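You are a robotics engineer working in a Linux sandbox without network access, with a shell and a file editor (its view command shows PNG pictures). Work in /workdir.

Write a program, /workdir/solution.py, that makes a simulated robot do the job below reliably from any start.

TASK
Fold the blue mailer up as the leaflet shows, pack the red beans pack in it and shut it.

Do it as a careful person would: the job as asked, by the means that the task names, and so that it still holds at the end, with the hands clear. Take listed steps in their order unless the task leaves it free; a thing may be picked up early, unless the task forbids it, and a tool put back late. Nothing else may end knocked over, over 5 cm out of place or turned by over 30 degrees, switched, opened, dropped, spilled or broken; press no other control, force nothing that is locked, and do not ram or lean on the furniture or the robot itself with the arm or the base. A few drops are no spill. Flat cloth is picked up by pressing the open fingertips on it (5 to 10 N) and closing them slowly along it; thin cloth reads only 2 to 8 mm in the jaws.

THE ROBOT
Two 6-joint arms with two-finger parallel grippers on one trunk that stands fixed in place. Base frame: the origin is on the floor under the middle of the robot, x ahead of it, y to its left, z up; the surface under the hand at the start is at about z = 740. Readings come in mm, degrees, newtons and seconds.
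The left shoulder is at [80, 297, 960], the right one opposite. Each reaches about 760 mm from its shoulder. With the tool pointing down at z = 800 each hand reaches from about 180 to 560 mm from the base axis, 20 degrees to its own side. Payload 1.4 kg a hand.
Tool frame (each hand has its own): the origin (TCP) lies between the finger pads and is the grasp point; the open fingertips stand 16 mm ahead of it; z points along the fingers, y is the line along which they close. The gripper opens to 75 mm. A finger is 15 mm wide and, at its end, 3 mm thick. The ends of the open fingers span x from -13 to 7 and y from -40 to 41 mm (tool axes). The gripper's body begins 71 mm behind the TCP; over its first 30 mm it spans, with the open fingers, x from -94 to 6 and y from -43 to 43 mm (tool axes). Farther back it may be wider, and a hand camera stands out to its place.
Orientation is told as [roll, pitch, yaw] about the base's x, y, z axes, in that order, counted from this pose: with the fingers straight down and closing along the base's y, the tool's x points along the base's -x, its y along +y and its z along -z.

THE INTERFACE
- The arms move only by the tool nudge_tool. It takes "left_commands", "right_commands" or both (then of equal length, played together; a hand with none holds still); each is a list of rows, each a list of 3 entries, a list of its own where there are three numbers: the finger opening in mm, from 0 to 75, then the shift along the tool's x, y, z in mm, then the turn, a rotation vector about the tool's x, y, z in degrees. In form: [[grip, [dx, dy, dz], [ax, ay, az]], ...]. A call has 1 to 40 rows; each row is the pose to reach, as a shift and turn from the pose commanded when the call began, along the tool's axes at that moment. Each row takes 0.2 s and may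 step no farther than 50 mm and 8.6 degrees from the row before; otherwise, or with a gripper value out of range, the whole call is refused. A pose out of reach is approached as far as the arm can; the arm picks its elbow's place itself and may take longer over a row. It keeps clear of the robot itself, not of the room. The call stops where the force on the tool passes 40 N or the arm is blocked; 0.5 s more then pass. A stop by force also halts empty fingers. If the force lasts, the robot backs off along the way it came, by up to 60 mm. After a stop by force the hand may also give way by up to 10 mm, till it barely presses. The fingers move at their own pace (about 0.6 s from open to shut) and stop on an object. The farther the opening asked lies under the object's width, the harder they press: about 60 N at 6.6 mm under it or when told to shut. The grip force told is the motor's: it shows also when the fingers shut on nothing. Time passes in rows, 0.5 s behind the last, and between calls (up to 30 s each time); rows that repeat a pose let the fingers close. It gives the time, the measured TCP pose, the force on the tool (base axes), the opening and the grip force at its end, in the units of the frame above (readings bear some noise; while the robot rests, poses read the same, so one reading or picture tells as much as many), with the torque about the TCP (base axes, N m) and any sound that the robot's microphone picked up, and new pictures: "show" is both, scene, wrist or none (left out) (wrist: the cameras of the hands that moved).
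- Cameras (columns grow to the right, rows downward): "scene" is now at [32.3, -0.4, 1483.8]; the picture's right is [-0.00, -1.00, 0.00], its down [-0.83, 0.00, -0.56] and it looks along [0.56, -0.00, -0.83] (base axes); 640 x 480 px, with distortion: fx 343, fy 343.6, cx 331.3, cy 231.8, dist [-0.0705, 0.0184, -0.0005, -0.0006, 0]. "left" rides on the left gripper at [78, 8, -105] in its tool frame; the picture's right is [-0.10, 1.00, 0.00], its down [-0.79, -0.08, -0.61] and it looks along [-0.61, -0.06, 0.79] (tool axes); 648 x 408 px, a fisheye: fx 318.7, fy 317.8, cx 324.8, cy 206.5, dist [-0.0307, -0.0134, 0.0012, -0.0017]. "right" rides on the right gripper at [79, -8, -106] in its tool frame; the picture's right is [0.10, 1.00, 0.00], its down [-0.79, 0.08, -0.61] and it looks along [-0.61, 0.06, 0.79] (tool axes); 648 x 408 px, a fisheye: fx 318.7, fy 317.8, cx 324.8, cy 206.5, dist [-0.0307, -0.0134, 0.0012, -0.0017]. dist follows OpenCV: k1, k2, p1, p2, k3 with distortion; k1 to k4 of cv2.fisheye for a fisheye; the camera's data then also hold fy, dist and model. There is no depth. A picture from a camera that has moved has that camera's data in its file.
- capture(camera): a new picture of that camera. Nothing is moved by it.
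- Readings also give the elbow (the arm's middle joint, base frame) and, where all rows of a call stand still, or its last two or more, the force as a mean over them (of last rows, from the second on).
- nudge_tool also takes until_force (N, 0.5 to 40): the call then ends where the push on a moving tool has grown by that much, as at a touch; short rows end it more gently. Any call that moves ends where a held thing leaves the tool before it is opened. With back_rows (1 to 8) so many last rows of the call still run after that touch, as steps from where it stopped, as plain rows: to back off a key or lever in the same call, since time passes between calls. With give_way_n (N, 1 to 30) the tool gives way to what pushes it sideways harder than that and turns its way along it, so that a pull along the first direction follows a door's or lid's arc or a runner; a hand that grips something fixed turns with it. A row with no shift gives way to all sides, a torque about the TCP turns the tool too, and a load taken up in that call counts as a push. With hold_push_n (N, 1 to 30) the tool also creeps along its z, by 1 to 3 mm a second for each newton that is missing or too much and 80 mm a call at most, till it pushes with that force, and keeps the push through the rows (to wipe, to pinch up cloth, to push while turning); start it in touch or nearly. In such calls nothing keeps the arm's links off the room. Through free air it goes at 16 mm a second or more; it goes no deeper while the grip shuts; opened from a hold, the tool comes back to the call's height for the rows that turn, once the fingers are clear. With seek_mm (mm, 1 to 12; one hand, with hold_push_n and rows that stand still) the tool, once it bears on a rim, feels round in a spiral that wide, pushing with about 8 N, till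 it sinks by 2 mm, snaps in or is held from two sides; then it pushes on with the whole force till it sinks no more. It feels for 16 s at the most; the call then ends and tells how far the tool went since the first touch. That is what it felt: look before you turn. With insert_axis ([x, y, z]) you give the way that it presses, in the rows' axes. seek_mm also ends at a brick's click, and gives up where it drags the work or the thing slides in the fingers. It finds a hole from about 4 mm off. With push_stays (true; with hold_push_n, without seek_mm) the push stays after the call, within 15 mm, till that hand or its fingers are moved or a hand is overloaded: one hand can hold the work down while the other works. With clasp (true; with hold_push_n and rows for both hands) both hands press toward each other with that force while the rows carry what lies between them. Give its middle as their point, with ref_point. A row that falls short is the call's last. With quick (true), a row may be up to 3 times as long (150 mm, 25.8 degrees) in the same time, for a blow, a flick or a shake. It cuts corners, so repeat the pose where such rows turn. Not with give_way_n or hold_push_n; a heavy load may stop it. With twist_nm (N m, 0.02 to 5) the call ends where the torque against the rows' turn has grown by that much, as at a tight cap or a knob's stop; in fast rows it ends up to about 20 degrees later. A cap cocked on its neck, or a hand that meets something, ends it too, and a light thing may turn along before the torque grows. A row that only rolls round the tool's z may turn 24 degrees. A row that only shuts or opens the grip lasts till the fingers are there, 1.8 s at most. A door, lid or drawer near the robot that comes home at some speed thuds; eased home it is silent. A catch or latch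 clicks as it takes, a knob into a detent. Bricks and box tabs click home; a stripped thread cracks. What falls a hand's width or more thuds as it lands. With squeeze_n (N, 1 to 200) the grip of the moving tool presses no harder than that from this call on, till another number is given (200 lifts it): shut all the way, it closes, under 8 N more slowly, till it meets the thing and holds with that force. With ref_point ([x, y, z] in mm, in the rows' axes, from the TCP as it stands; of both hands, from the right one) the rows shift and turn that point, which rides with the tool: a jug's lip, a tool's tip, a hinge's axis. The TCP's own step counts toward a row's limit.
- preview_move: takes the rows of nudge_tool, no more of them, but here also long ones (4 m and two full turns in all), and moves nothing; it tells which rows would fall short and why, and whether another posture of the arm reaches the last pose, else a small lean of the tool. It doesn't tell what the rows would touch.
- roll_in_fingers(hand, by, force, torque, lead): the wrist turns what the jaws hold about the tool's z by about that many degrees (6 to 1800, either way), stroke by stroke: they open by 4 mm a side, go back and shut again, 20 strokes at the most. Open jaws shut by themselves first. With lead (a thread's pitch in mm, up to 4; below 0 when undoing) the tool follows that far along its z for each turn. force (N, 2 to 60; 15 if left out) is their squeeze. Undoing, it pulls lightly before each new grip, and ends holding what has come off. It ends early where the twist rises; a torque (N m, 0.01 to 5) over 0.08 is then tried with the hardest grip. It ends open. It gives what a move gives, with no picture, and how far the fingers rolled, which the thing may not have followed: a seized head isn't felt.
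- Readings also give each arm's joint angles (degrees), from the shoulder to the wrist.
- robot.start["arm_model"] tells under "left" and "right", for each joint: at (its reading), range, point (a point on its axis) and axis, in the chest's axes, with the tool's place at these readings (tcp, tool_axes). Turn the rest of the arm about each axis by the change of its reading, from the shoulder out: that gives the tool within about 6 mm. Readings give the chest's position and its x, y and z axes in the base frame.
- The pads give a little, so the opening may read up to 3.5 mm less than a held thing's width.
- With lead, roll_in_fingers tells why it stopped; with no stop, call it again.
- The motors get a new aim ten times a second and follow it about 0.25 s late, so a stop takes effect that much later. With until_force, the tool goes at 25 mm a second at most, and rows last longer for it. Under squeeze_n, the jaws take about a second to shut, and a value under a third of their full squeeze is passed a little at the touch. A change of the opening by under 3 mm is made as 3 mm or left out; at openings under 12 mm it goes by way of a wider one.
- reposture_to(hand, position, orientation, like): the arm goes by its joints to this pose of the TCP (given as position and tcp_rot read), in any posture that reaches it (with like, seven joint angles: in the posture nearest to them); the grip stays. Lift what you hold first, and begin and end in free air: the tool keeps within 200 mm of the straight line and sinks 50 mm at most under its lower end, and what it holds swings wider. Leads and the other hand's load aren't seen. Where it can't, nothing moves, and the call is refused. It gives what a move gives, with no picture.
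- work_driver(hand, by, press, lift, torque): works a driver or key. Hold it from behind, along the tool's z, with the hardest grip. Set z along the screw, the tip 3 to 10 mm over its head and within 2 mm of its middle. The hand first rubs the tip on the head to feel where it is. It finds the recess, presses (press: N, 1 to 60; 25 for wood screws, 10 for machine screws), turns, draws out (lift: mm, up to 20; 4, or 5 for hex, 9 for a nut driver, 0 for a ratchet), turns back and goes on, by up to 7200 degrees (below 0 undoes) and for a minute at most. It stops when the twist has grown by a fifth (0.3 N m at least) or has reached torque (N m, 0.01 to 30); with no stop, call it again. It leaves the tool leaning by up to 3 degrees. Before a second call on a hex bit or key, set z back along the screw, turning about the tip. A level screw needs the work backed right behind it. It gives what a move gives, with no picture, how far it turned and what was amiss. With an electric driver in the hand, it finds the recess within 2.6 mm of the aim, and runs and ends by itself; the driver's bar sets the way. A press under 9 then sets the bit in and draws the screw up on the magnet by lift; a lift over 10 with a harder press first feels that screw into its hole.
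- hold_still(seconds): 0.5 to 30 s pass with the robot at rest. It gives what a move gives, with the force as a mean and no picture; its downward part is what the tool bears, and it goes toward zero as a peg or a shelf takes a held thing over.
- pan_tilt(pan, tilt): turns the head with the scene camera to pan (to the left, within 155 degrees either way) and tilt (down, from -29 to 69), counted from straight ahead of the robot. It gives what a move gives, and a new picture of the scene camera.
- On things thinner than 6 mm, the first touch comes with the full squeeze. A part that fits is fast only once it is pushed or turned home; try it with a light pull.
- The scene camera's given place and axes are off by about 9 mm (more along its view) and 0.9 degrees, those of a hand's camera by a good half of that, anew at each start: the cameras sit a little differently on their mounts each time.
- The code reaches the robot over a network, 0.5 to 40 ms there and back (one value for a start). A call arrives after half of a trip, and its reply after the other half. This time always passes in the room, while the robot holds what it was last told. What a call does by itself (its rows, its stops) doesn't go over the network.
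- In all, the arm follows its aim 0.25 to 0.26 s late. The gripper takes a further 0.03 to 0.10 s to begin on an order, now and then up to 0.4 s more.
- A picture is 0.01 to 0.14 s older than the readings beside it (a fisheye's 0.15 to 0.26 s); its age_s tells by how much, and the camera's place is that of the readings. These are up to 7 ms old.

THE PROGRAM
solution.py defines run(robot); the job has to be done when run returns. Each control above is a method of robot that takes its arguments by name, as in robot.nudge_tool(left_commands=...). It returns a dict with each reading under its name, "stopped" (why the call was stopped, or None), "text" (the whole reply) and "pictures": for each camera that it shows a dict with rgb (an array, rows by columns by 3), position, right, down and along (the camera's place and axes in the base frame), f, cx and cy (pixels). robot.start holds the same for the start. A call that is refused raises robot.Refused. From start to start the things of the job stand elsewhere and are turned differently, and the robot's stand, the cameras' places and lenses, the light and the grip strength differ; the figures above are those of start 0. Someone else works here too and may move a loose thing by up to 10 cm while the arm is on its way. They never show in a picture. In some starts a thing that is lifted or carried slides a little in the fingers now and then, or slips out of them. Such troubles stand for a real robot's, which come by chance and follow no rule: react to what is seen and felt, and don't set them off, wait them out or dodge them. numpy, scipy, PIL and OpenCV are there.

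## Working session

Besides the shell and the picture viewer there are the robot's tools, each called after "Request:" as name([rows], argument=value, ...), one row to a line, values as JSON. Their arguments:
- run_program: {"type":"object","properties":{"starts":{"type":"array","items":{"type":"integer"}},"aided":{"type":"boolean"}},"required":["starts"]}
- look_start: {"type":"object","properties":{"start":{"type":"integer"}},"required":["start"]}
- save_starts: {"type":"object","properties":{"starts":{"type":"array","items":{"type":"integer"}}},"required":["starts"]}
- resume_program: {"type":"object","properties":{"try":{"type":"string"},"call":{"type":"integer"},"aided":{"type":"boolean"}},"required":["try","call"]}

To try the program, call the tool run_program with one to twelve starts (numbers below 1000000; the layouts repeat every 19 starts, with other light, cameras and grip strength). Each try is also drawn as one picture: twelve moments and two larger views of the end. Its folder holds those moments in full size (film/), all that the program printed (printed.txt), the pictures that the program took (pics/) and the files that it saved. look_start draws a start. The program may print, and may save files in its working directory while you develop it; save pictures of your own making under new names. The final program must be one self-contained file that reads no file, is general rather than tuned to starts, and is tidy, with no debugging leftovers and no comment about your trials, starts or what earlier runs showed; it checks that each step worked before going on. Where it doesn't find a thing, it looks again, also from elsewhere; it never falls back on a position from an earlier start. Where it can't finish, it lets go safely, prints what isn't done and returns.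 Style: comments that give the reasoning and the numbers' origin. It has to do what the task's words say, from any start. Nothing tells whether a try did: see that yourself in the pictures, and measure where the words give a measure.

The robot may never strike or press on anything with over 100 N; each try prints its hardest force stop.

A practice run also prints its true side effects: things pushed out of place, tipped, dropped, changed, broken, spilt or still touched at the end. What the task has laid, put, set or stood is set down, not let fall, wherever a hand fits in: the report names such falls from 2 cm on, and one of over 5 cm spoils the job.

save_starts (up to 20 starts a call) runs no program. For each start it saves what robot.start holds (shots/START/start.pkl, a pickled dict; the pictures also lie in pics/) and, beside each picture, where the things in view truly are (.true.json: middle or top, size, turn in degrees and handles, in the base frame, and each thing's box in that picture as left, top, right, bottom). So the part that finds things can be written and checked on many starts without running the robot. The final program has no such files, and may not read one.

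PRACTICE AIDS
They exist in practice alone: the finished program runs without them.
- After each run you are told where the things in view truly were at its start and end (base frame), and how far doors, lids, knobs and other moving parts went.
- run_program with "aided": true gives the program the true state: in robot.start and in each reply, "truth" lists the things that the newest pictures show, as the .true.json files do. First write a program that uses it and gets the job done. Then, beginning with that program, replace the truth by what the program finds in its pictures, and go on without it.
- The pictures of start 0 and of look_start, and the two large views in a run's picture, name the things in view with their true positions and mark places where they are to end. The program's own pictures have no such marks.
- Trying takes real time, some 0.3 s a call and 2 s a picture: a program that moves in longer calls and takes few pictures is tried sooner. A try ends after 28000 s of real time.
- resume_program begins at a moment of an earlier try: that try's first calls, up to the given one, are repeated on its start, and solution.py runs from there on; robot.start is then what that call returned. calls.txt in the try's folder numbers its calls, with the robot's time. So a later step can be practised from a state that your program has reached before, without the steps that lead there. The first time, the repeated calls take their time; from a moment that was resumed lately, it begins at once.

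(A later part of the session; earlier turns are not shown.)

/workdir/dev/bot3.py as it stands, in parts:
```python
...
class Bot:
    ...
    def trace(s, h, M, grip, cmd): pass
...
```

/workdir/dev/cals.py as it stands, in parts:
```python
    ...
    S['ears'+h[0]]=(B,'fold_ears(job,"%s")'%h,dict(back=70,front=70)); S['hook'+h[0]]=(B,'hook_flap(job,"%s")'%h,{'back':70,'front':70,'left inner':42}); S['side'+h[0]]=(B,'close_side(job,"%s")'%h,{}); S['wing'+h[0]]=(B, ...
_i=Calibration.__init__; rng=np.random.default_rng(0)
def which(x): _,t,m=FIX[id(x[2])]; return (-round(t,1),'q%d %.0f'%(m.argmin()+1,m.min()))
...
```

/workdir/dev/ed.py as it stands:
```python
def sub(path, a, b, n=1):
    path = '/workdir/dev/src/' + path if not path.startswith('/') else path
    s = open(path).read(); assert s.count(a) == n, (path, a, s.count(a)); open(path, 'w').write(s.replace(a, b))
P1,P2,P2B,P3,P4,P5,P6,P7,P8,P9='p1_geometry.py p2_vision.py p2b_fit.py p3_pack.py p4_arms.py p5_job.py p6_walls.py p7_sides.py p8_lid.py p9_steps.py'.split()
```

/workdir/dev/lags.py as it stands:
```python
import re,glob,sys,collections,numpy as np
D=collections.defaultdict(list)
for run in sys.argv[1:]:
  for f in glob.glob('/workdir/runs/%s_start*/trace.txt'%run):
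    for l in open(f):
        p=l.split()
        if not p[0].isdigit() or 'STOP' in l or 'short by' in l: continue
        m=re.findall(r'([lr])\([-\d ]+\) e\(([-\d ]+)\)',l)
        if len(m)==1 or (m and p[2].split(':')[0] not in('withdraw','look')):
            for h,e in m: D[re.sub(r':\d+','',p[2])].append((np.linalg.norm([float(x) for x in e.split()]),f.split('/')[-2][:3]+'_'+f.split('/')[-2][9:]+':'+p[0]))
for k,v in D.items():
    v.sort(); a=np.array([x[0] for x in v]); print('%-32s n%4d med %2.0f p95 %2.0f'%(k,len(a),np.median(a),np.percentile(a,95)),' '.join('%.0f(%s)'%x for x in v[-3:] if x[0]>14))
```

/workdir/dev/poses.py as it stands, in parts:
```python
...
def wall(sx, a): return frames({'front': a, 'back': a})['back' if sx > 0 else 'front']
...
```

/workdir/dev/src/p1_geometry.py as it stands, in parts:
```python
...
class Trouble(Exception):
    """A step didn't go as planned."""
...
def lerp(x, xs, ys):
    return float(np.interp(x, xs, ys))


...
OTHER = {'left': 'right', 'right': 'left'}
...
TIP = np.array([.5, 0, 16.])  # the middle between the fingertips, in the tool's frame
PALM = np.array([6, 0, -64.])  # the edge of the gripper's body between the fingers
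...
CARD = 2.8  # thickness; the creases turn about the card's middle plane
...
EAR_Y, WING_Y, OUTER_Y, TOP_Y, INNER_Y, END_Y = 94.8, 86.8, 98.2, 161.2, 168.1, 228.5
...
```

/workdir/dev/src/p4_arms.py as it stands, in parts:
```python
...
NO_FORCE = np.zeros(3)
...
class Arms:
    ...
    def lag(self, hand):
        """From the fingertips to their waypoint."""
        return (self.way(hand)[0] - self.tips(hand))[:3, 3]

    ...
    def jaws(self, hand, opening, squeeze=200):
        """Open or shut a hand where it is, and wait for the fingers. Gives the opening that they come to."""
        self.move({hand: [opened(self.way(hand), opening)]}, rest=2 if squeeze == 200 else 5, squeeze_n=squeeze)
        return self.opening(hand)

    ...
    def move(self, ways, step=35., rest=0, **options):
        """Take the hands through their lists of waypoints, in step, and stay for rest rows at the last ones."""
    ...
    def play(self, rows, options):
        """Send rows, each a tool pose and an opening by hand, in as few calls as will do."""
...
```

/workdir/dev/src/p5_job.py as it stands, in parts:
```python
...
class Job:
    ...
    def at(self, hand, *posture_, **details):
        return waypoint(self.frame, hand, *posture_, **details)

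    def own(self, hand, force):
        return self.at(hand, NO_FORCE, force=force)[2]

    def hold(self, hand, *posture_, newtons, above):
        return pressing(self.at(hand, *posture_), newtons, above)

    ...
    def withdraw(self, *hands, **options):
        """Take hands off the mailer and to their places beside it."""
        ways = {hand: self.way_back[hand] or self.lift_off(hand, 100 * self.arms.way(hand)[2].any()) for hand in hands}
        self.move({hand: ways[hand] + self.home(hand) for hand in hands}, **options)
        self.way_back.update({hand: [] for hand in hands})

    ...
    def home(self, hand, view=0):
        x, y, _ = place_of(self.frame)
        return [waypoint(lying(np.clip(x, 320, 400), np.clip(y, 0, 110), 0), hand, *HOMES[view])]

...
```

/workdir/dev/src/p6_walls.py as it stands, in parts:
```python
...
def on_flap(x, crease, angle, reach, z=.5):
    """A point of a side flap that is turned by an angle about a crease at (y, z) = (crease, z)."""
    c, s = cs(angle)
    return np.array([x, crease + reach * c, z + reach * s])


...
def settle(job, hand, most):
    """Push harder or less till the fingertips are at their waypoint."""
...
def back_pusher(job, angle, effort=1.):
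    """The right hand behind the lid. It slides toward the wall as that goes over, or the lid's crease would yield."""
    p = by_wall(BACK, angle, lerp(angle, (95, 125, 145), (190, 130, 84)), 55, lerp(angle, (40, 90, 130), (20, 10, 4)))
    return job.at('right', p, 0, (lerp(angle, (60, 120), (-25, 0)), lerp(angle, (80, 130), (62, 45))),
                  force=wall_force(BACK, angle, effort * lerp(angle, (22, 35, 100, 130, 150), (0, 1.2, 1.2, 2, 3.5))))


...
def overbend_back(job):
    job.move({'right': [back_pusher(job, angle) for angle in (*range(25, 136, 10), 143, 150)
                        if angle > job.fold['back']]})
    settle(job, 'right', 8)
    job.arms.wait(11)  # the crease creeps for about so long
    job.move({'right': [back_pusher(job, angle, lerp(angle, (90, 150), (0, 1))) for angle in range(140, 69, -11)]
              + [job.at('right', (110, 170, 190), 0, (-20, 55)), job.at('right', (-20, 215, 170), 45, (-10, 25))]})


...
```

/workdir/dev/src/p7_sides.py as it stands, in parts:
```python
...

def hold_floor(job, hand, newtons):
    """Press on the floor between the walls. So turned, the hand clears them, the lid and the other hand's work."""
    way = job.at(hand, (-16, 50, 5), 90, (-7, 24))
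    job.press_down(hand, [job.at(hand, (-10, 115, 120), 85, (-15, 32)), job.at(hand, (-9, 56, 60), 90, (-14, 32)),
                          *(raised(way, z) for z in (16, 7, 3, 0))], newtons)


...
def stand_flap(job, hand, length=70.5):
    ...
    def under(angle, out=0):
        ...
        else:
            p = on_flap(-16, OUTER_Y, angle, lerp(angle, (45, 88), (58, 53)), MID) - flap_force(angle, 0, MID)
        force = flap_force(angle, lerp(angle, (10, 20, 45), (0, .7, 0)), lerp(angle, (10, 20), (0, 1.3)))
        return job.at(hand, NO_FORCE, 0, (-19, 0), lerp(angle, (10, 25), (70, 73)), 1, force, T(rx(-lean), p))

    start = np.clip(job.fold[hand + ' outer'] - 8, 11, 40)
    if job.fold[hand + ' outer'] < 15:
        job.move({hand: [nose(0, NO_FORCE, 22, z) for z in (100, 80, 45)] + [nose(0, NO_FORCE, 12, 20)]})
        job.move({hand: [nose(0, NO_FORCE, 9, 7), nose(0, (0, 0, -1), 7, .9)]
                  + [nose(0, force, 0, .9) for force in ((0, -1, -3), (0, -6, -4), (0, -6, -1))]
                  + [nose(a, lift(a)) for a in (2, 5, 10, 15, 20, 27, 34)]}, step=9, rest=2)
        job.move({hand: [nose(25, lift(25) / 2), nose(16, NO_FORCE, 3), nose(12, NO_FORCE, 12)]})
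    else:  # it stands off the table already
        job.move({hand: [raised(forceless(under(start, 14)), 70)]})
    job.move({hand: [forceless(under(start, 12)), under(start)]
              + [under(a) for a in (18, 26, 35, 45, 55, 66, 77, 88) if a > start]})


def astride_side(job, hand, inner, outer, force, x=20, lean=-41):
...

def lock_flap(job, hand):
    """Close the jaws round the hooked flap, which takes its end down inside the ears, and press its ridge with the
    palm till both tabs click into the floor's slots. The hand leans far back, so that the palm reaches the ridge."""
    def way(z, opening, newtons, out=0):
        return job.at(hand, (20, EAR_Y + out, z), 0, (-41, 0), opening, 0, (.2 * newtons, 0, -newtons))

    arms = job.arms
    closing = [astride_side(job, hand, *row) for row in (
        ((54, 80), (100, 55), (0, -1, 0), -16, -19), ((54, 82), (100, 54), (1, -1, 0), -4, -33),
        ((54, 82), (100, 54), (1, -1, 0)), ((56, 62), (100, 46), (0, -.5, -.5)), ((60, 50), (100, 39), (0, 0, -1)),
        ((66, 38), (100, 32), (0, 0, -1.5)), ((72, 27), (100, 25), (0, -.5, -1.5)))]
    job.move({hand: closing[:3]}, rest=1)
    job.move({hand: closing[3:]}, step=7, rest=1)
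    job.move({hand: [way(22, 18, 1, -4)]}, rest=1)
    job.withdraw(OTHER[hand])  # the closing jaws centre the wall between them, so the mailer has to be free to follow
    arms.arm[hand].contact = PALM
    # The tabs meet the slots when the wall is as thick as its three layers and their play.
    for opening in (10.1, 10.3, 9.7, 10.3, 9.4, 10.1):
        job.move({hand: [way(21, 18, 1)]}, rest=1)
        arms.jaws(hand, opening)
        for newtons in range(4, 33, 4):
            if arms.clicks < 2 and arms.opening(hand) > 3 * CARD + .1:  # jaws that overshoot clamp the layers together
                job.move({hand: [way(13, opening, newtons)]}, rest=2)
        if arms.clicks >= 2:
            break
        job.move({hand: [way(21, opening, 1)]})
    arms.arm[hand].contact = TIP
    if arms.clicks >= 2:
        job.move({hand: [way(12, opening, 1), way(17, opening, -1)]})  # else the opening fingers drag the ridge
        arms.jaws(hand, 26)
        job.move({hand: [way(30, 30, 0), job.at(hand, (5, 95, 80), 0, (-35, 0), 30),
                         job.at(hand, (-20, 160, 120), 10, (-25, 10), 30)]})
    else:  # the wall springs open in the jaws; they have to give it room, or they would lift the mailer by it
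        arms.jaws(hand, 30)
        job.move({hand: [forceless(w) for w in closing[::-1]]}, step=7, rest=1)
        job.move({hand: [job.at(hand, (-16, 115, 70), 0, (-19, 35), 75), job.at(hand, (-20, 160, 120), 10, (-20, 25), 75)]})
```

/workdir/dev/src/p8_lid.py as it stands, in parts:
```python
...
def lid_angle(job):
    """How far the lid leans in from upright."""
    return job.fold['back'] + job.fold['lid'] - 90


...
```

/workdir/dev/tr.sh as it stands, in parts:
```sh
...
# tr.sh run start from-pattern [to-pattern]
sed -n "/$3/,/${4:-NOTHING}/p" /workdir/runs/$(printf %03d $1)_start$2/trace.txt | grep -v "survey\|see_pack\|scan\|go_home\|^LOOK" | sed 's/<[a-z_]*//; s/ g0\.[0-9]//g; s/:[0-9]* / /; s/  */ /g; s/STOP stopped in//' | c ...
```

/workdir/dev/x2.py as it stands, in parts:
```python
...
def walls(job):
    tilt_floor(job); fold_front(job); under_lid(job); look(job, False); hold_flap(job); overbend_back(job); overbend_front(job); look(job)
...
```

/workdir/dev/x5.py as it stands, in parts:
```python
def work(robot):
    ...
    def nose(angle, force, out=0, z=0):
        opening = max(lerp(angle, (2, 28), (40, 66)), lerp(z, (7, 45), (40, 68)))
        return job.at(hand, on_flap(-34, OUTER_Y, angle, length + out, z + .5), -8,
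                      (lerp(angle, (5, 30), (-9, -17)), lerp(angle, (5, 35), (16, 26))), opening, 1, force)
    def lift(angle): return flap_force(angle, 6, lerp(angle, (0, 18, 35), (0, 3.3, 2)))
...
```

```bash
cd /workdir/dev && grep -h "stand_flap" /workdir/runs/08[013]_start*/trace.txt | sed 's/<[a-z_]*//; s/  */ /g' | cut -c1-120 | awk '{print $3, $4,$5,$6,$7,$8,$9,$10,$11,$12,$13,$14,$15,$16,$17,$18,$19}' | sort -s -k1,1 | head -150 | awk 'NR%3==0'
```

```text
stand_flap:1479 l(-33 157 26) e(-1 -0 -1) F(0 1 1) g50.2 |     
stand_flap:1479 r(-34 159 26) e(-3 2 -1) F(0 1 2) g49.9 |     
stand_flap:1479 l(-32 170 39) e(-1 13 11) F(-1 11 14) g49.3 | back=83 lbe=74 li=91 lo=32 lt=32
stand_flap:1481 r(-34 127 54) e(-2 -0 -1) F(2 4 -1) g65.1 | M(375 54 741)-1 t0 ro=31
stand_flap:1481 l(-37 127 54) e(-5 -0 -2) F(3 4 -1) g65.0 | lo=30    
stand_flap:1484 l(-31 155 27) e(0 -0 1) F(-0 0 0) g49.2 | lo=8 STOP stopped in row
stand_flap:1484 l(-27 64 -4) e(-13 9 -9) F(1 -1 28) g0.0 r(-32 157 25) e(-1 1 -1)
stand_flap:1484 l(-30 155 26) e(1 -0 0) F(1 -0 -0) g49.4 | lo=7 STOP stopped in row
stand_flap:1484 l(-31 156 26) e(0 0 -0) F(-3 -1 1) g50.0 | li=81 lo=10   
stand_flap:1485 l(-16 72 69) e(-0 3 -1) F(-4 4 -0) g72.9 | lo=83    
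stand_flap:1485 r(-13 70 70) e(3 2 -0) F(-3 4 1) g73.0 | M(372 59 741)-1 t0 rfe=89
stand_flap:1485 l(-16 68 71) e(0 -0 2) F(-1 3 2) g73.4 | lbe=91 lfe=90 li=88 lo=88 lt=20
stand_flap:1487 l(-32 168 39) e(-0 11 11) F(-1 9 14) g48.9 | back=80 lbe=69 li=64 lo=33 lt=57
stand_flap:1487 r(-33 158 27) e(-2 1 -1) F(0 1 2) g49.9 |     
stand_flap:1487 l(-32 157 28) e(-1 -0 0) F(-0 -0 1) g50.0 |     
stand_flap:1487 r(-34 159 24) e(-3 1 -3) F(-1 1 1) g50.1 |     
stand_flap:1487 l(-34 157 30) e(-3 -0 2) F(-0 -0 2) g50.0 |     
stand_flap:1487 r(-33 157 27) e(-2 -1 -0) F(1 1 2) g49.9 |     
stand_flap:1487 r(-33 157 27) e(-2 -1 -0) F(2 -1 1) g50.2 | lt=79    
stand_flap:1489 l(-36 127 53) e(-4 -0 -2) F(3 5 0) g65.3 | lo=30    
stand_flap:1489 r(-34 127 54) e(-2 -0 -1) F(3 3 2) g65.3 | M(371 53 741)-1 t0 ro=30
stand_flap:1489 l(-34 127 54) e(-2 -1 -1) F(2 5 0) g65.5 | lo=31    
stand_flap:1489 r(-34 126 54) e(-2 -1 -1) F(2 3 0) g65.2 | ro=32    
stand_flap:1489 l(-36 128 53) e(-5 1 -2) F(3 4 0) g65.7 | lo=29    
stand_flap:1489 r(-34 126 55) e(-2 -2 0) F(2 3 0) g65.2 | ro=32 rw=-2   
stand_flap:1489 r(-35 126 54) e(-3 -1 -1) F(3 4 -1) g65.0 | ro=31    
stand_flap:1492 l(-33 156 26) e(-1 0 0) F(-3 -0 0) g49.7 | M(377 54 741)0 t0 li=82
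stand_flap:1492 l(-32 157 25) e(-0 2 -1) F(-3 -1 1) g49.1 r(-30 61 -6) e(-14 11 -11)
stand_flap:1492 l(-29 155 25) e(3 -0 -1) F(-4 -1 1) g49.5 | li=81 lo=10   
stand_flap:1492 l(-32 157 25) e(-0 1 -1) F(-1 -0 0) g49.0 r(-28 58 -5) e(-12 8 -10)
stand_flap:1492 l(-31 156 26) e(0 1 -0) F(-3 -1 0) g50.4 | lo=11    
stand_flap:1492 l(-32 157 26) e(-0 1 -1) F(-2 -1 1) g49.0 r(-28 60 -4) e(-12 10 -9)
stand_flap:1492 l(-32 155 25) e(-0 -1 -1) F(1 0 -1) g49.6 | lo=7 STOP stopped in row
stand_flap:1492 l(-28 59 -2) e(-12 9 -7) F(-2 -1 28) g0.0 r(-31 157 25) e(0 2 -1)
stand_flap:1492 r(-34 140 31) e(-2 -15 5) F(-6 -1 2) g59.8 | ri=110 ro=15 rt=13  
stand_flap:1492 r(-30 157 26) e(1 2 -0) F(-3 0 -0) g49.5 | M(371 60 741)-2 t0 ri=81
stand_flap:1493 l(-16 69 69) e(-0 1 -0) F(-4 3 0) g70.7 | M(378 54 741)0 t0 lo=87
stand_flap:1493 l(-16 71 71) e(-0 2 1) F(-4 2 2) g73.3 | lfe=89 lo=84   
stand_flap:1493 r(-14 69 71) e(2 0 1) F(-4 5 2) g70.6 | rfe=89 ro=88   
stand_flap:1493 l(-17 72 69) e(-1 4 -1) F(-2 3 1) g73.4 | lfe=88 lo=82   
stand_flap:1493 r(-14 70 71) e(2 2 1) F(-3 5 1) g73.1 | rfe=89 ro=85   
stand_flap:1493 l(-16 70 69) e(-0 1 -0) F(-0 2 1) g73.3 | M(377 51 741)-1 t0 lo=85
stand_flap:1493 l(-16 70 69) e(-0 2 -0) F(-4 4 2) g70.6 | lfe=89 lo=85   
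stand_flap:1493 r(-16 69 71) e(0 1 1) F(-3 4 -1) g73.1 | rfe=89 ro=84   
stand_flap:1498 r(-36 159 27) e(-5 2 -1) F(-1 1 2) g49.9 |     
stand_flap:1498 l(-34 157 28) e(-3 -0 0) F(0 -0 2) g50.1 |     
stand_flap:1499 r(-34 112 62) e(-2 -15 7) F(2 -1 -2) g65.0 | ri=109 ro=14 rt=14  
stand_flap:1499 l(-37 126 53) e(-5 -2 -2) F(3 4 -0) g65.2 | lo=31    
stand_flap:1502 r(-28 129 46) e(3 -26 20) F(-4 -2 8) g50.5 | front=91 rfe=71 ro=4  
stand_flap:1502 l(-30 157 26) e(2 1 -0) F(-3 -0 2) g49.8 | li=80 lo=11   
```

```bash
cd /workdir/dev && cp -r src src_bak_082 && cat > e1.py <<'E'
from ed import *
# arrival check
sub(P5, '''    def hold(self, hand, *posture_, newtons, above):''', '''    def check_arrival(self, hand, slack, complaint):
        """Fingertips that are far from their waypoint have slipped off the card, or are held up by it."""
        if np.linalg.norm(self.arms.lag(hand)) > slack:
            raise Trouble(complaint)

    def hold(self, hand, *posture_, newtons, above):''')
# A, C1
sub(P7, '''        return job.at(hand, on_flap(-34, OUTER_Y, angle, length + out, z + .5), -8,
''', '''        x = lerp(z, (20, 45), (-34 - 2.3 * lid_overhang(job), -50))  # well in front of the wing as it comes down
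        return job.at(hand, on_flap(x, OUTER_Y, angle, length + out, z + .5), -8,
''')
sub(P7, '''        job.move({hand: [nose(0, NO_FORCE, 9, 7), nose(0, (0, 0, -1), 7, .9)]
                  + [nose(0, force, 0, .9) for force in ((0, -1, -3), (0, -6, -4), (0, -6, -1))]
                  + [nose(a, lift(a)) for a in (2, 5, 10, 15, 20, 27, 34)]}, step=9, rest=2)
''', '''        # The tip has to be down on the table, and then against the nose, before it lifts: each is a move of its own.
        job.move({hand: [nose(0, NO_FORCE, 9, 7)] + [nose(0, (0, 0, -f), 7, .9) for f in (1, 3)]}, step=9, rest=1)
        job.move({hand: [nose(0, force, 0, .9) for force in ((0, -1, -3), (0, -6, -4))]}, rest=1)
        job.move({hand: [nose(0, (0, -6, -1), 0, .9)] + [nose(a, lift(a)) for a in (2, 5, 10, 15, 20, 27, 34)]},
                 step=9, rest=2)
        job.check_arrival(hand, 11, "the fingertip slipped off the flap's nose")
''')
sub(P7, '''              + [under(a) for a in (18, 26, 35, 45, 55, 66, 77, 88) if a > start]})
''', '''              + [under(a) for a in (18, 26, 35, 45, 55, 66, 77, 88) if a > start]})
    job.check_arrival(hand, 15, "the flap doesn't come upright")
''')
# B
sub(P7, '''    job.withdraw(OTHER[hand])  # the closing jaws centre the wall between them, so the mailer has to be free to follow
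    arms.arm[hand].contact = PALM
    # The tabs meet the slots when the wall is as thick as its three layers and their play.
    for opening in (10.1, 10.3, 9.7, 10.3, 9.4, 10.1):
        job.move({hand: [way(21, 18, 1)]}, rest=1)
        arms.jaws(hand, opening)
        for newtons in range(4, 33, 4):
            if arms.clicks < 2 and arms.opening(hand) > 3 * CARD + .1:  # jaws that overshoot clamp the layers together
                job.move({hand: [way(13, opening, newtons)]}, rest=2)
        if arms.clicks >= 2:
            break
        job.move({hand: [way(21, opening, 1)]})
    arms.arm[hand].contact = TIP
    if arms.clicks >= 2:
        job.move({hand: [way(12, opening, 1), way(17, opening, -1)]})  # else the opening fingers drag the ridge
        arms.jaws(hand, 26)
''', '''    if arms.opening(hand) < 24 and np.linalg.norm(arms.lag(hand)) < 18:  # else the flap's end has jammed on its way
        job.withdraw(OTHER[hand])  # the closing jaws centre the wall between them, so the mailer must be free to follow
        press_ridge(job, hand)
    if arms.clicks >= 2:
        arms.jaws(hand, 26)
''')
sub(P7, '''def lock_flap(job, hand):
    """Close the jaws round the hooked flap, which takes its end down inside the ears, and press its ridge with the
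    palm till both tabs click into the floor's slots. The hand leans far back, so that the palm reaches the ridge."""
    def way(z, opening, newtons, out=0):
        return job.at(hand, (20, EAR_Y + out, z), 0, (-41, 0), opening, 0, (.2 * newtons, 0, -newtons))

''', '''def on_ridge(job, hand, z, opening, newtons, out=0):
    """The jaws round a side wall. The hand leans far back, so that its palm reaches the ridge."""
    return job.at(hand, (20, EAR_Y + out, z), 0, (-41, 0), opening, 0, (.2 * newtons, 0, -newtons))


def press_ridge(job, hand):
    """Press on a side wall with the palm, harder and harder, till both tabs click into the floor's slots."""
    arms, way = job.arms, partial(on_ridge, job, hand)
    arms.arm[hand].contact = PALM
    # The tabs meet the slots when the wall is as thick as its three layers and their play.
    for opening in (10.1, 10.3, 9.7, 10.3, 9.4, 10.1):
        job.move({hand: [way(21, 18, 1)]}, rest=1)
        arms.jaws(hand, opening)
        for newtons in range(4, 33, 4):
            if arms.clicks < 2 and arms.opening(hand) > 3 * CARD + .1:  # jaws that overshoot clamp the layers together
                job.move({hand: [way(13, opening, newtons)]}, rest=2)
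        if arms.clicks >= 2:
            break
        job.move({hand: [way(21, opening, 1)]})
    arms.arm[hand].contact = TIP
    if arms.clicks >= 2:
        job.move({hand: [way(12, opening, 1), way(17, opening, -1)]})  # else the opening fingers drag the ridge


def lock_flap(job, hand):
    """Close the jaws round the hooked flap, which takes its end down inside the ears, and press it home."""
''')
sub(P7, '''    arms = job.arms
    closing =''', '''    arms, way = job.arms, partial(on_ridge, job, hand)
    closing =''')
# C2
sub(P7, '''def hold_floor(job, hand, newtons):
    """Press on the floor between the walls. So turned, the hand clears them, the lid and the other hand's work."""
    way = job.at(hand, (-16, 50, 5), 90, (-7, 24))
''', '''def lid_overhang(job):
    """By how many degrees the lid leans in over the floor, as far as the hands can make room for that."""
    return np.clip(lid_angle(job), 0, 4)


def hold_floor(job, hand, newtons):
    """Press on the floor between the walls. So turned, the hand clears them, the lid and the other hand's work."""
    way = job.at(hand, (-16 + 1.3 * lid_overhang(job), 50, 5), 90, (-7 - 1.2 * lid_overhang(job), 24))
''')
# C3
sub(P6, '(190, 130, 84)', '(190, 126, 75)')
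sub(P6, '(0, 1.2, 1.2, 2, 3.5)', '(0, 1.2, 1.2, 2, 4.2)')
sub(P6, "settle(job, 'right', 8)", "settle(job, 'right', 9.5)")
E
PYTHONPATH=. python3 e1.py && grep -n "lock_flap" /workdir/runs/083_start208/trace.txt | sed 's/  */ /g' | cut -c1-150 | head -8; python3 lags.py 080 081 083 | grep -i "lock\|stand\|astride"; cat dry3.py | head -60
```

```text
148:129 420 lock_flap:1527<close_side l(19 81 64) e(-1 4 -4) F(1 1 1) g52.4 | 
149:130 422 lock_flap:1528<close_side l(22 86 28) e(2 -0 2) F(-2 2 2) g27.0 | li=135 lo=90 lt=20 
150:131 424 lock_flap:1529<close_side l(24 90 25) e(4 -1 3) F(-2 2 3) g18.4 | li=129 lt=38 
151:132 425 withdraw:938<lock_flap r(-18 53 5) e(7 -137 -150) F(-1 1 5) g0.0 | lt=39 STOP stopped in row 4 (left hand): the held thing left the tool; 
152:133 429 withdraw:938<lock_flap l(24 90 25) e(4 -1 3) F(-1 3 4) g17.8 r(-27 191 153) e(-2 1 -2) F(-3 2 -2) g75.1 | li=127 
153:134 430 lock_flap:1534<close_side l(25 92 25) e(5 -3 4) F(-0 -2 4) g17.6 | lt=41 
154:135 432 jaws:822<lock_flap l(25 93 25) e(5 -1 4) F(1 -1 -0) g11.9 | M(377 54 742)-1 t0 li=124 lt=52 STOP stopped in row 3 (left hand): the held th
155:136 433 jaws:822<lock_flap l(25 93 25) e(5 -1 4) F(0 1 -0) g11.9 r(-26 191 153) e(-1 1 -2) F(0 0 0) g75.1 | M(377 54 741)-1 t0 STOP stopped in row
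stand_flap<close_side            n 158 med  3 p95 18 21(081_20:129) 33(083_203:158) 58(083_203:159)
lock_flap<close_side             n 570 med  4 p95 13 21(083_203:162) 23(083_203:161) 34(083_203:160)
withdraw<lock_flap               n  30 med  6 p95 201 201(080_8:165) 201(080_8:210) 201(080_8:143)
jaws<lock_flap                   n 127 med  4 p95  8 14(083_203:165)
# dry run with card clearance.  import: exec(open('dry3.py').read()); rec = dry((x,y,yaw), code, fold)
exec(open('/workdir/dev/clr.py').read())
from caps import iksep, fr as capfr, alld, LINK, CAPS
class Fake:
    clock = 0; Refused = KeyError
    start = pickle.load(open('/workdir/shots/18/start.pkl', 'rb'))
def _call(self, name, **kw):
    Fake.clock += .5 + kw.get('seconds', 0) + .2 * len(kw.get('left_commands', kw.get('right_commands', []))); self.clicks += 1
    self.reading = {**self.reading, 'text': '', 'stopped': None, 'pictures': {}}; return self.reading
Arms.call = _call; Arms.lag = lambda s, h: np.zeros(3); Arms.opening = lambda s, h: 2.3 if s.way(h)[1] == 0 else s.way(h)[1]; Arms.tips = lambda s, h: s.way(h)[0]
rec = []; _step = Arm.step_to
def _rstep(self, way):
    c = _step(self, way); self.now = (c, way[1]); f = sys._getframe(1)
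    while f.f_code.co_name in ('move', '<listcomp>', '<dictcomp>', 'jaws', 'pinch', 'settle'): f = f.f_back
    o = job.arms.arm[OTHER[self.hand]]; rec.append(('%s:%d' % (f.f_code.co_name, f.f_lineno), self.hand, way, c, getattr(o, 'now', (o.command, 75)), self.room(way), job.frame)); return c
Arm.step_to = _rstep
def dry(place, code, fold={}):
    global job
    rec.clear(); Fake.clock = 0; job = ns['job'] = Job(Fake()); job.frame = lying(*place); job.fold.update(fold)
    for h in HANDS: a = job.arms.arm[h]; a.way = job.home(h)[0]; a.command = a.way[0] @ T(p=-TIP)
    ns['see_pack'] = lambda job: (lying(510, -220, 0), PACK)
    try: exec(code, ns)
    except Trouble as e: import traceback; print(traceback.format_exc()[-500:])
    return list(rec)
def beam_gap(h, c, g):
    S = np.vstack([geo.surf(p) for p in geo.hand_parts(h, c @ T(p=TIP), g).values()])
    return min(np.max([S[:, 0] - 150, 787 - S[:, 2], S[:, 2] - 850], 0).min(), np.maximum(np.hypot(S[:, 0] - 60, S[:, 1] - 300 * SIDE[h]) - 58, S[:, 2] - 1010).min())
def both(**kw): return {h + ' ' + k.replace('_', ' '): v for h in HANDS for k, v in kw.items()}
def one(h, **kw): return {h + ' ' + k.replace('_', ' '): v for k, v in kw.items()}
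def report(rec, folds, ignore=(), lim=8, everything=False):
    groups = {}
    for r in rec: groups.setdefault((r[0], r[1]), []).append(r)
    for (name, h), rs in groups.items():
        sep = [iksep(r[3], r[2][1], *r[4])[0] if h == 'left' else iksep(*r[4], r[3], r[2][1])[0] for r in rs]
        beam = [beam_gap(h, r[3], r[2][1]) for r in rs]; J = [r[5] for r in rs]
        tab = [min(app(p[0], p[1][2])[:, 2].min() for k, p in geo.hand_parts(h, r[2][0], r[2][1]).items() if k[:3] != 'tip') - 740 for r in rs]
        worst = {}
        for i, r in enumerate(rs):
            for fold in folds:
                for d, k, n in near(h, r[2], r[6], fold, lim):
                    k = k.rstrip('+-')
                    if not any(k in parts.split() and any(p in n for p in panels.split(',')) for parts, panels in ignore) and d < worst.get((k, n), (99,))[0]: worst[k, n] = (d, i)
        bad = ' '.join('%s%.0f@%d' % (t, min(a), np.argmin(a)) for t, a, l in (('J', J, 5), ('other', sep, 22), ('beam', beam, 22), ('table', tab, 5)) if min(a) < l or everything)
        bad += ''.join(' %s/%s %d@%d' % (*k, *v) for k, v in sorted(worst.items(), key=lambda x: x[1])[:6])
        if bad: print(name, h[0], 'n%d' % len(rs), bad)
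```

```bash
cd /workdir/dev && python3 - <<'E'
import re,glob,numpy as np
A,B,C=[],[],[]
for f in sorted(glob.glob('/workdir/runs/08[013]_start*/trace.txt')):
    L=[l for l in open(f) if l.split()[0].isdigit()]
    P=lambda l:(lambda m:(round(float(np.linalg.norm([float(x) for x in m[1].split()]))),float(m[2])))(re.search(r'e\(([-\d ]+)\) F\([-\d ]+\) g([\d.]+)',l))
    for i,l in enumerate(L):
        if 'withdraw' in l and '<lock_flap' in l and 'lock_flap' in L[i-1].split()[2][:9]: A.append(P(L[i-1]))
        if l.split()[2].startswith('lock_flap') and L[i-1].split()[2].startswith('stand_flap'): B.append(P(L[i-1])[0])
print(sorted(A)); print(sorted(B))
E
OMP_NUM_THREADS=1 timeout 550 python3 cals.py walls earsl earsr hookl hookr sidel sider 2>&1 | tail -30
```

```text
[(1, 18.3), (1, 18.7), (2, 17.7), (2, 18.2), (2, 18.2), (2, 18.3), (2, 18.7), (2, 18.7), (3, 17.7), (3, 18.2), (3, 18.3), (3, 18.8), (3, 19.0), (4, 16.3), (4, 16.3), (4, 16.4), (4, 18.2), (4, 18.7), (4, 18.8), (4, 18.8), (4, 19.0), (4, 19.0), (5, 16.6), (5, 17.1), (5, 18.2), (5, 18.4), (5, 18.4), (5, 18.8), (5, 18.9), (5, 18.9), (5, 19.0), (5, 19.1), (6, 19.0), (15, 0.0), (16, 0.0), (16, 0.0), (17, 0.0), (18, 0.0), (21, 43.8)]
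[1, 1, 1, 1, 1, 1, 1, 1, 2, 2, 2, 2, 2, 2, 2, 2, 2, 2, 2, 2, 2, 2, 2, 2, 3, 3, 3, 3, 3, 3, 3, 3, 3, 3, 4, 4, 4, 4, 58]
9
earsl right_back_wall:69l n22  turn -2.4 med 0.0 q3 -18 @15 [ 6.4 12.   0. ]
earsl right_back_wall:71l n10  turn -2.1 med 0.0 q4 -7 @5 [ 6.4 12.   0. ]
earsr right_back_wall:69r n22  turn -2.2 med 0.0 q3 -29 @17 [-6.4  0.   4. ]
earsr right_back_wall:71r n10  turn -2.2 med 0.0 q3 -29 @2 [-6.4  0.   4. ]
hookl right_back_wall:69l n12  turn -4.5 med 0.0 q3 -36 @5 [ 6.4 12.  -4. ]
hookl right_back_wall:71l n10  turn -4.1 med 0.0 q3 -33 @5 [ 6.4 12.  -4. ]
hookr right_back_wall:69r n12  turn -4.4 med 0.0 q3 -40 @8 [  6.4 -12.    4. ]
hookr right_back_wall:71r n10  turn -4.4 med 0.0 q3 -40 @2 [  6.4 -12.    4. ]
sidel right_back_wall:69l n22  turn -3.8 med 0.0 q3 -34 @14 [ 6.4  0.  -4. ]
sidel right_back_wall:71l n10  turn -3.4 med 0.0 q3 -30 @5 [ 6.4  0.  -4. ]
sidel withdraw:63r n31  sep 11 med 26 l4/l4 @8 [  0. -12.  -4.]
sider withdraw:63l n31  sep 12 med 26 finW/pl+ @8 [ -6.4 -12.    4. ]
```

```bash
cd /workdir/dev && sed -i "s/^_i=Calibration.__init__/for h in HANDS:\n    for k,c in (('earsL','fold_ears'),('hookL','hook_flap'),('sideL','close_side')): S[k+h[0]]=(B,c+'(job,\"%s\")'%h,{'back':89,'front':88,'lid':6,'left inner':42})\n_i=Calibration.__init__/" cals.py && OMP_NUM_THREADS=1 timeout 550 python3 cals.py earsLl earsLr hookLl hookLr sideLl sideLr 2>&1 | tail -30; sed -n 1,40p chk.py | cut -c1-220
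```

```text
9
sideLl withdraw:63r n31  sep 8 med 21 l4/l4 @8 [ -6.4 -12.   -4. ]
sideLr withdraw:63l n31  sep 13 med 24 finW/pl+ @8 [  0. -12.  -4.]
exec(open('/workdir/dev/dry3.py').read())
W = [dict(front=80, back=78, lid=-3), dict(front=89, back=89, lid=5)]; W2 = [dict(front=85, back=84, lid=-3), dict(front=89, back=89, lid=5)]
LE = one('left', front_ear=88, back_ear=88); RE = one('right', front_ear=88, back_ear=88); LL = one('left', outer=90, top=80, inner=99); RL = one('right', outer=90, top=80, inner=99)
HOME = '; job.withdraw(*HANDS)'
B = (379, 55, 0); FL = one('left', inner=40); w = lambda W, *d: [{**f, **{k: v for x in d for k, v in x.items()}} for f in W]
FING = 'tip fing base'
C = {
 'earsL': (B, 'hold_floor(job,"right", 18); fold_back_ear(job,"left"); fold_front_ear(job,"left")', w(W, FL), [(FING, 'left front ear,left back ear,floor')]),
 'earsR': (B, 'hold_floor(job,"left", 18); fold_back_ear(job,"right"); fold_front_ear(job,"right")', w(W, FL, LE), [(FING, 'right front ear,right back ear,floor')]),
 'rollL': (B, 'hold_floor(job,"right", 18); roll_flap(job,"left",36); right_back_wall(job,"left"); right_front_wall(job,"left")', w(W, LE, RE), [('tip', 'left,floor')]),
 'standL': (B, 'hold_floor(job,"right", 25); stand_flap(job,"left")', w(W2, LE, RE, one('left', inner=87, top=11)), [('tip', 'floor')]),
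 'lockL': (B, 'hold_floor(job,"right", 25); stand_flap(job,"left"); rec.clear(); lock_flap(job,"left")', w(W2, LE, RE, LL), [(FING + ' plate', 'left inner,left top,left outer,floor')]),
 'rollR': (B, 'hold_floor(job,"left", 18); roll_flap(job,"right",12)', w(W2, LE, RE, LL), [('tip', 'right,floor')]),
 'standR': (B, 'hold_floor(job,"left", 25); stand_flap(job,"right")', w(W2, LE, RE, LL, one('right', inner=87, top=11)), [('tip', 'floor')]),
 'lockR': (B, 'hold_floor(job,"left", 25); stand_flap(job,"right"); rec.clear(); lock_flap(job,"right")', w(W2, LE, RE, LL, RL), [(FING + ' plate', 'right inner,right top,right outer,floor')]),
 'open': (B, 'open_lid(job)', w(W2, LE, RE, LL, RL), [('tip', 'floor')]),
 'shut': (B, 'job.fold.update(tuck=52); shut_lid(job)', [], []),
 'wingR': (B, 'fold_wing(job,"right")', w(W2, LE, RE, LL, RL), [(FING, 'right wing,lid,tuck')]),
 'wingL': (B, 'fold_wing(job,"left")', w(W2, LE, RE, LL, RL, one('right', wing=92)), [(FING, 'left wing,lid,tuck')]),
 'tuck': (B, 'fold_tuck(job)', w(W2, LE, RE, LL, RL, both(wing=92)), [(FING, 'tuck')]),
}
ns['rec'] = rec
for k in sys.argv[1:] or C:
    print('--', k); pl, code, folds, ig = C[k]; report(dry(pl, code + HOME, dict(back=88, lid=-12 if k == 'wingL' else -4, tuck=0)), folds, ig + [('tip fing base plate', 'wing,lid,tuck')], 4)
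```

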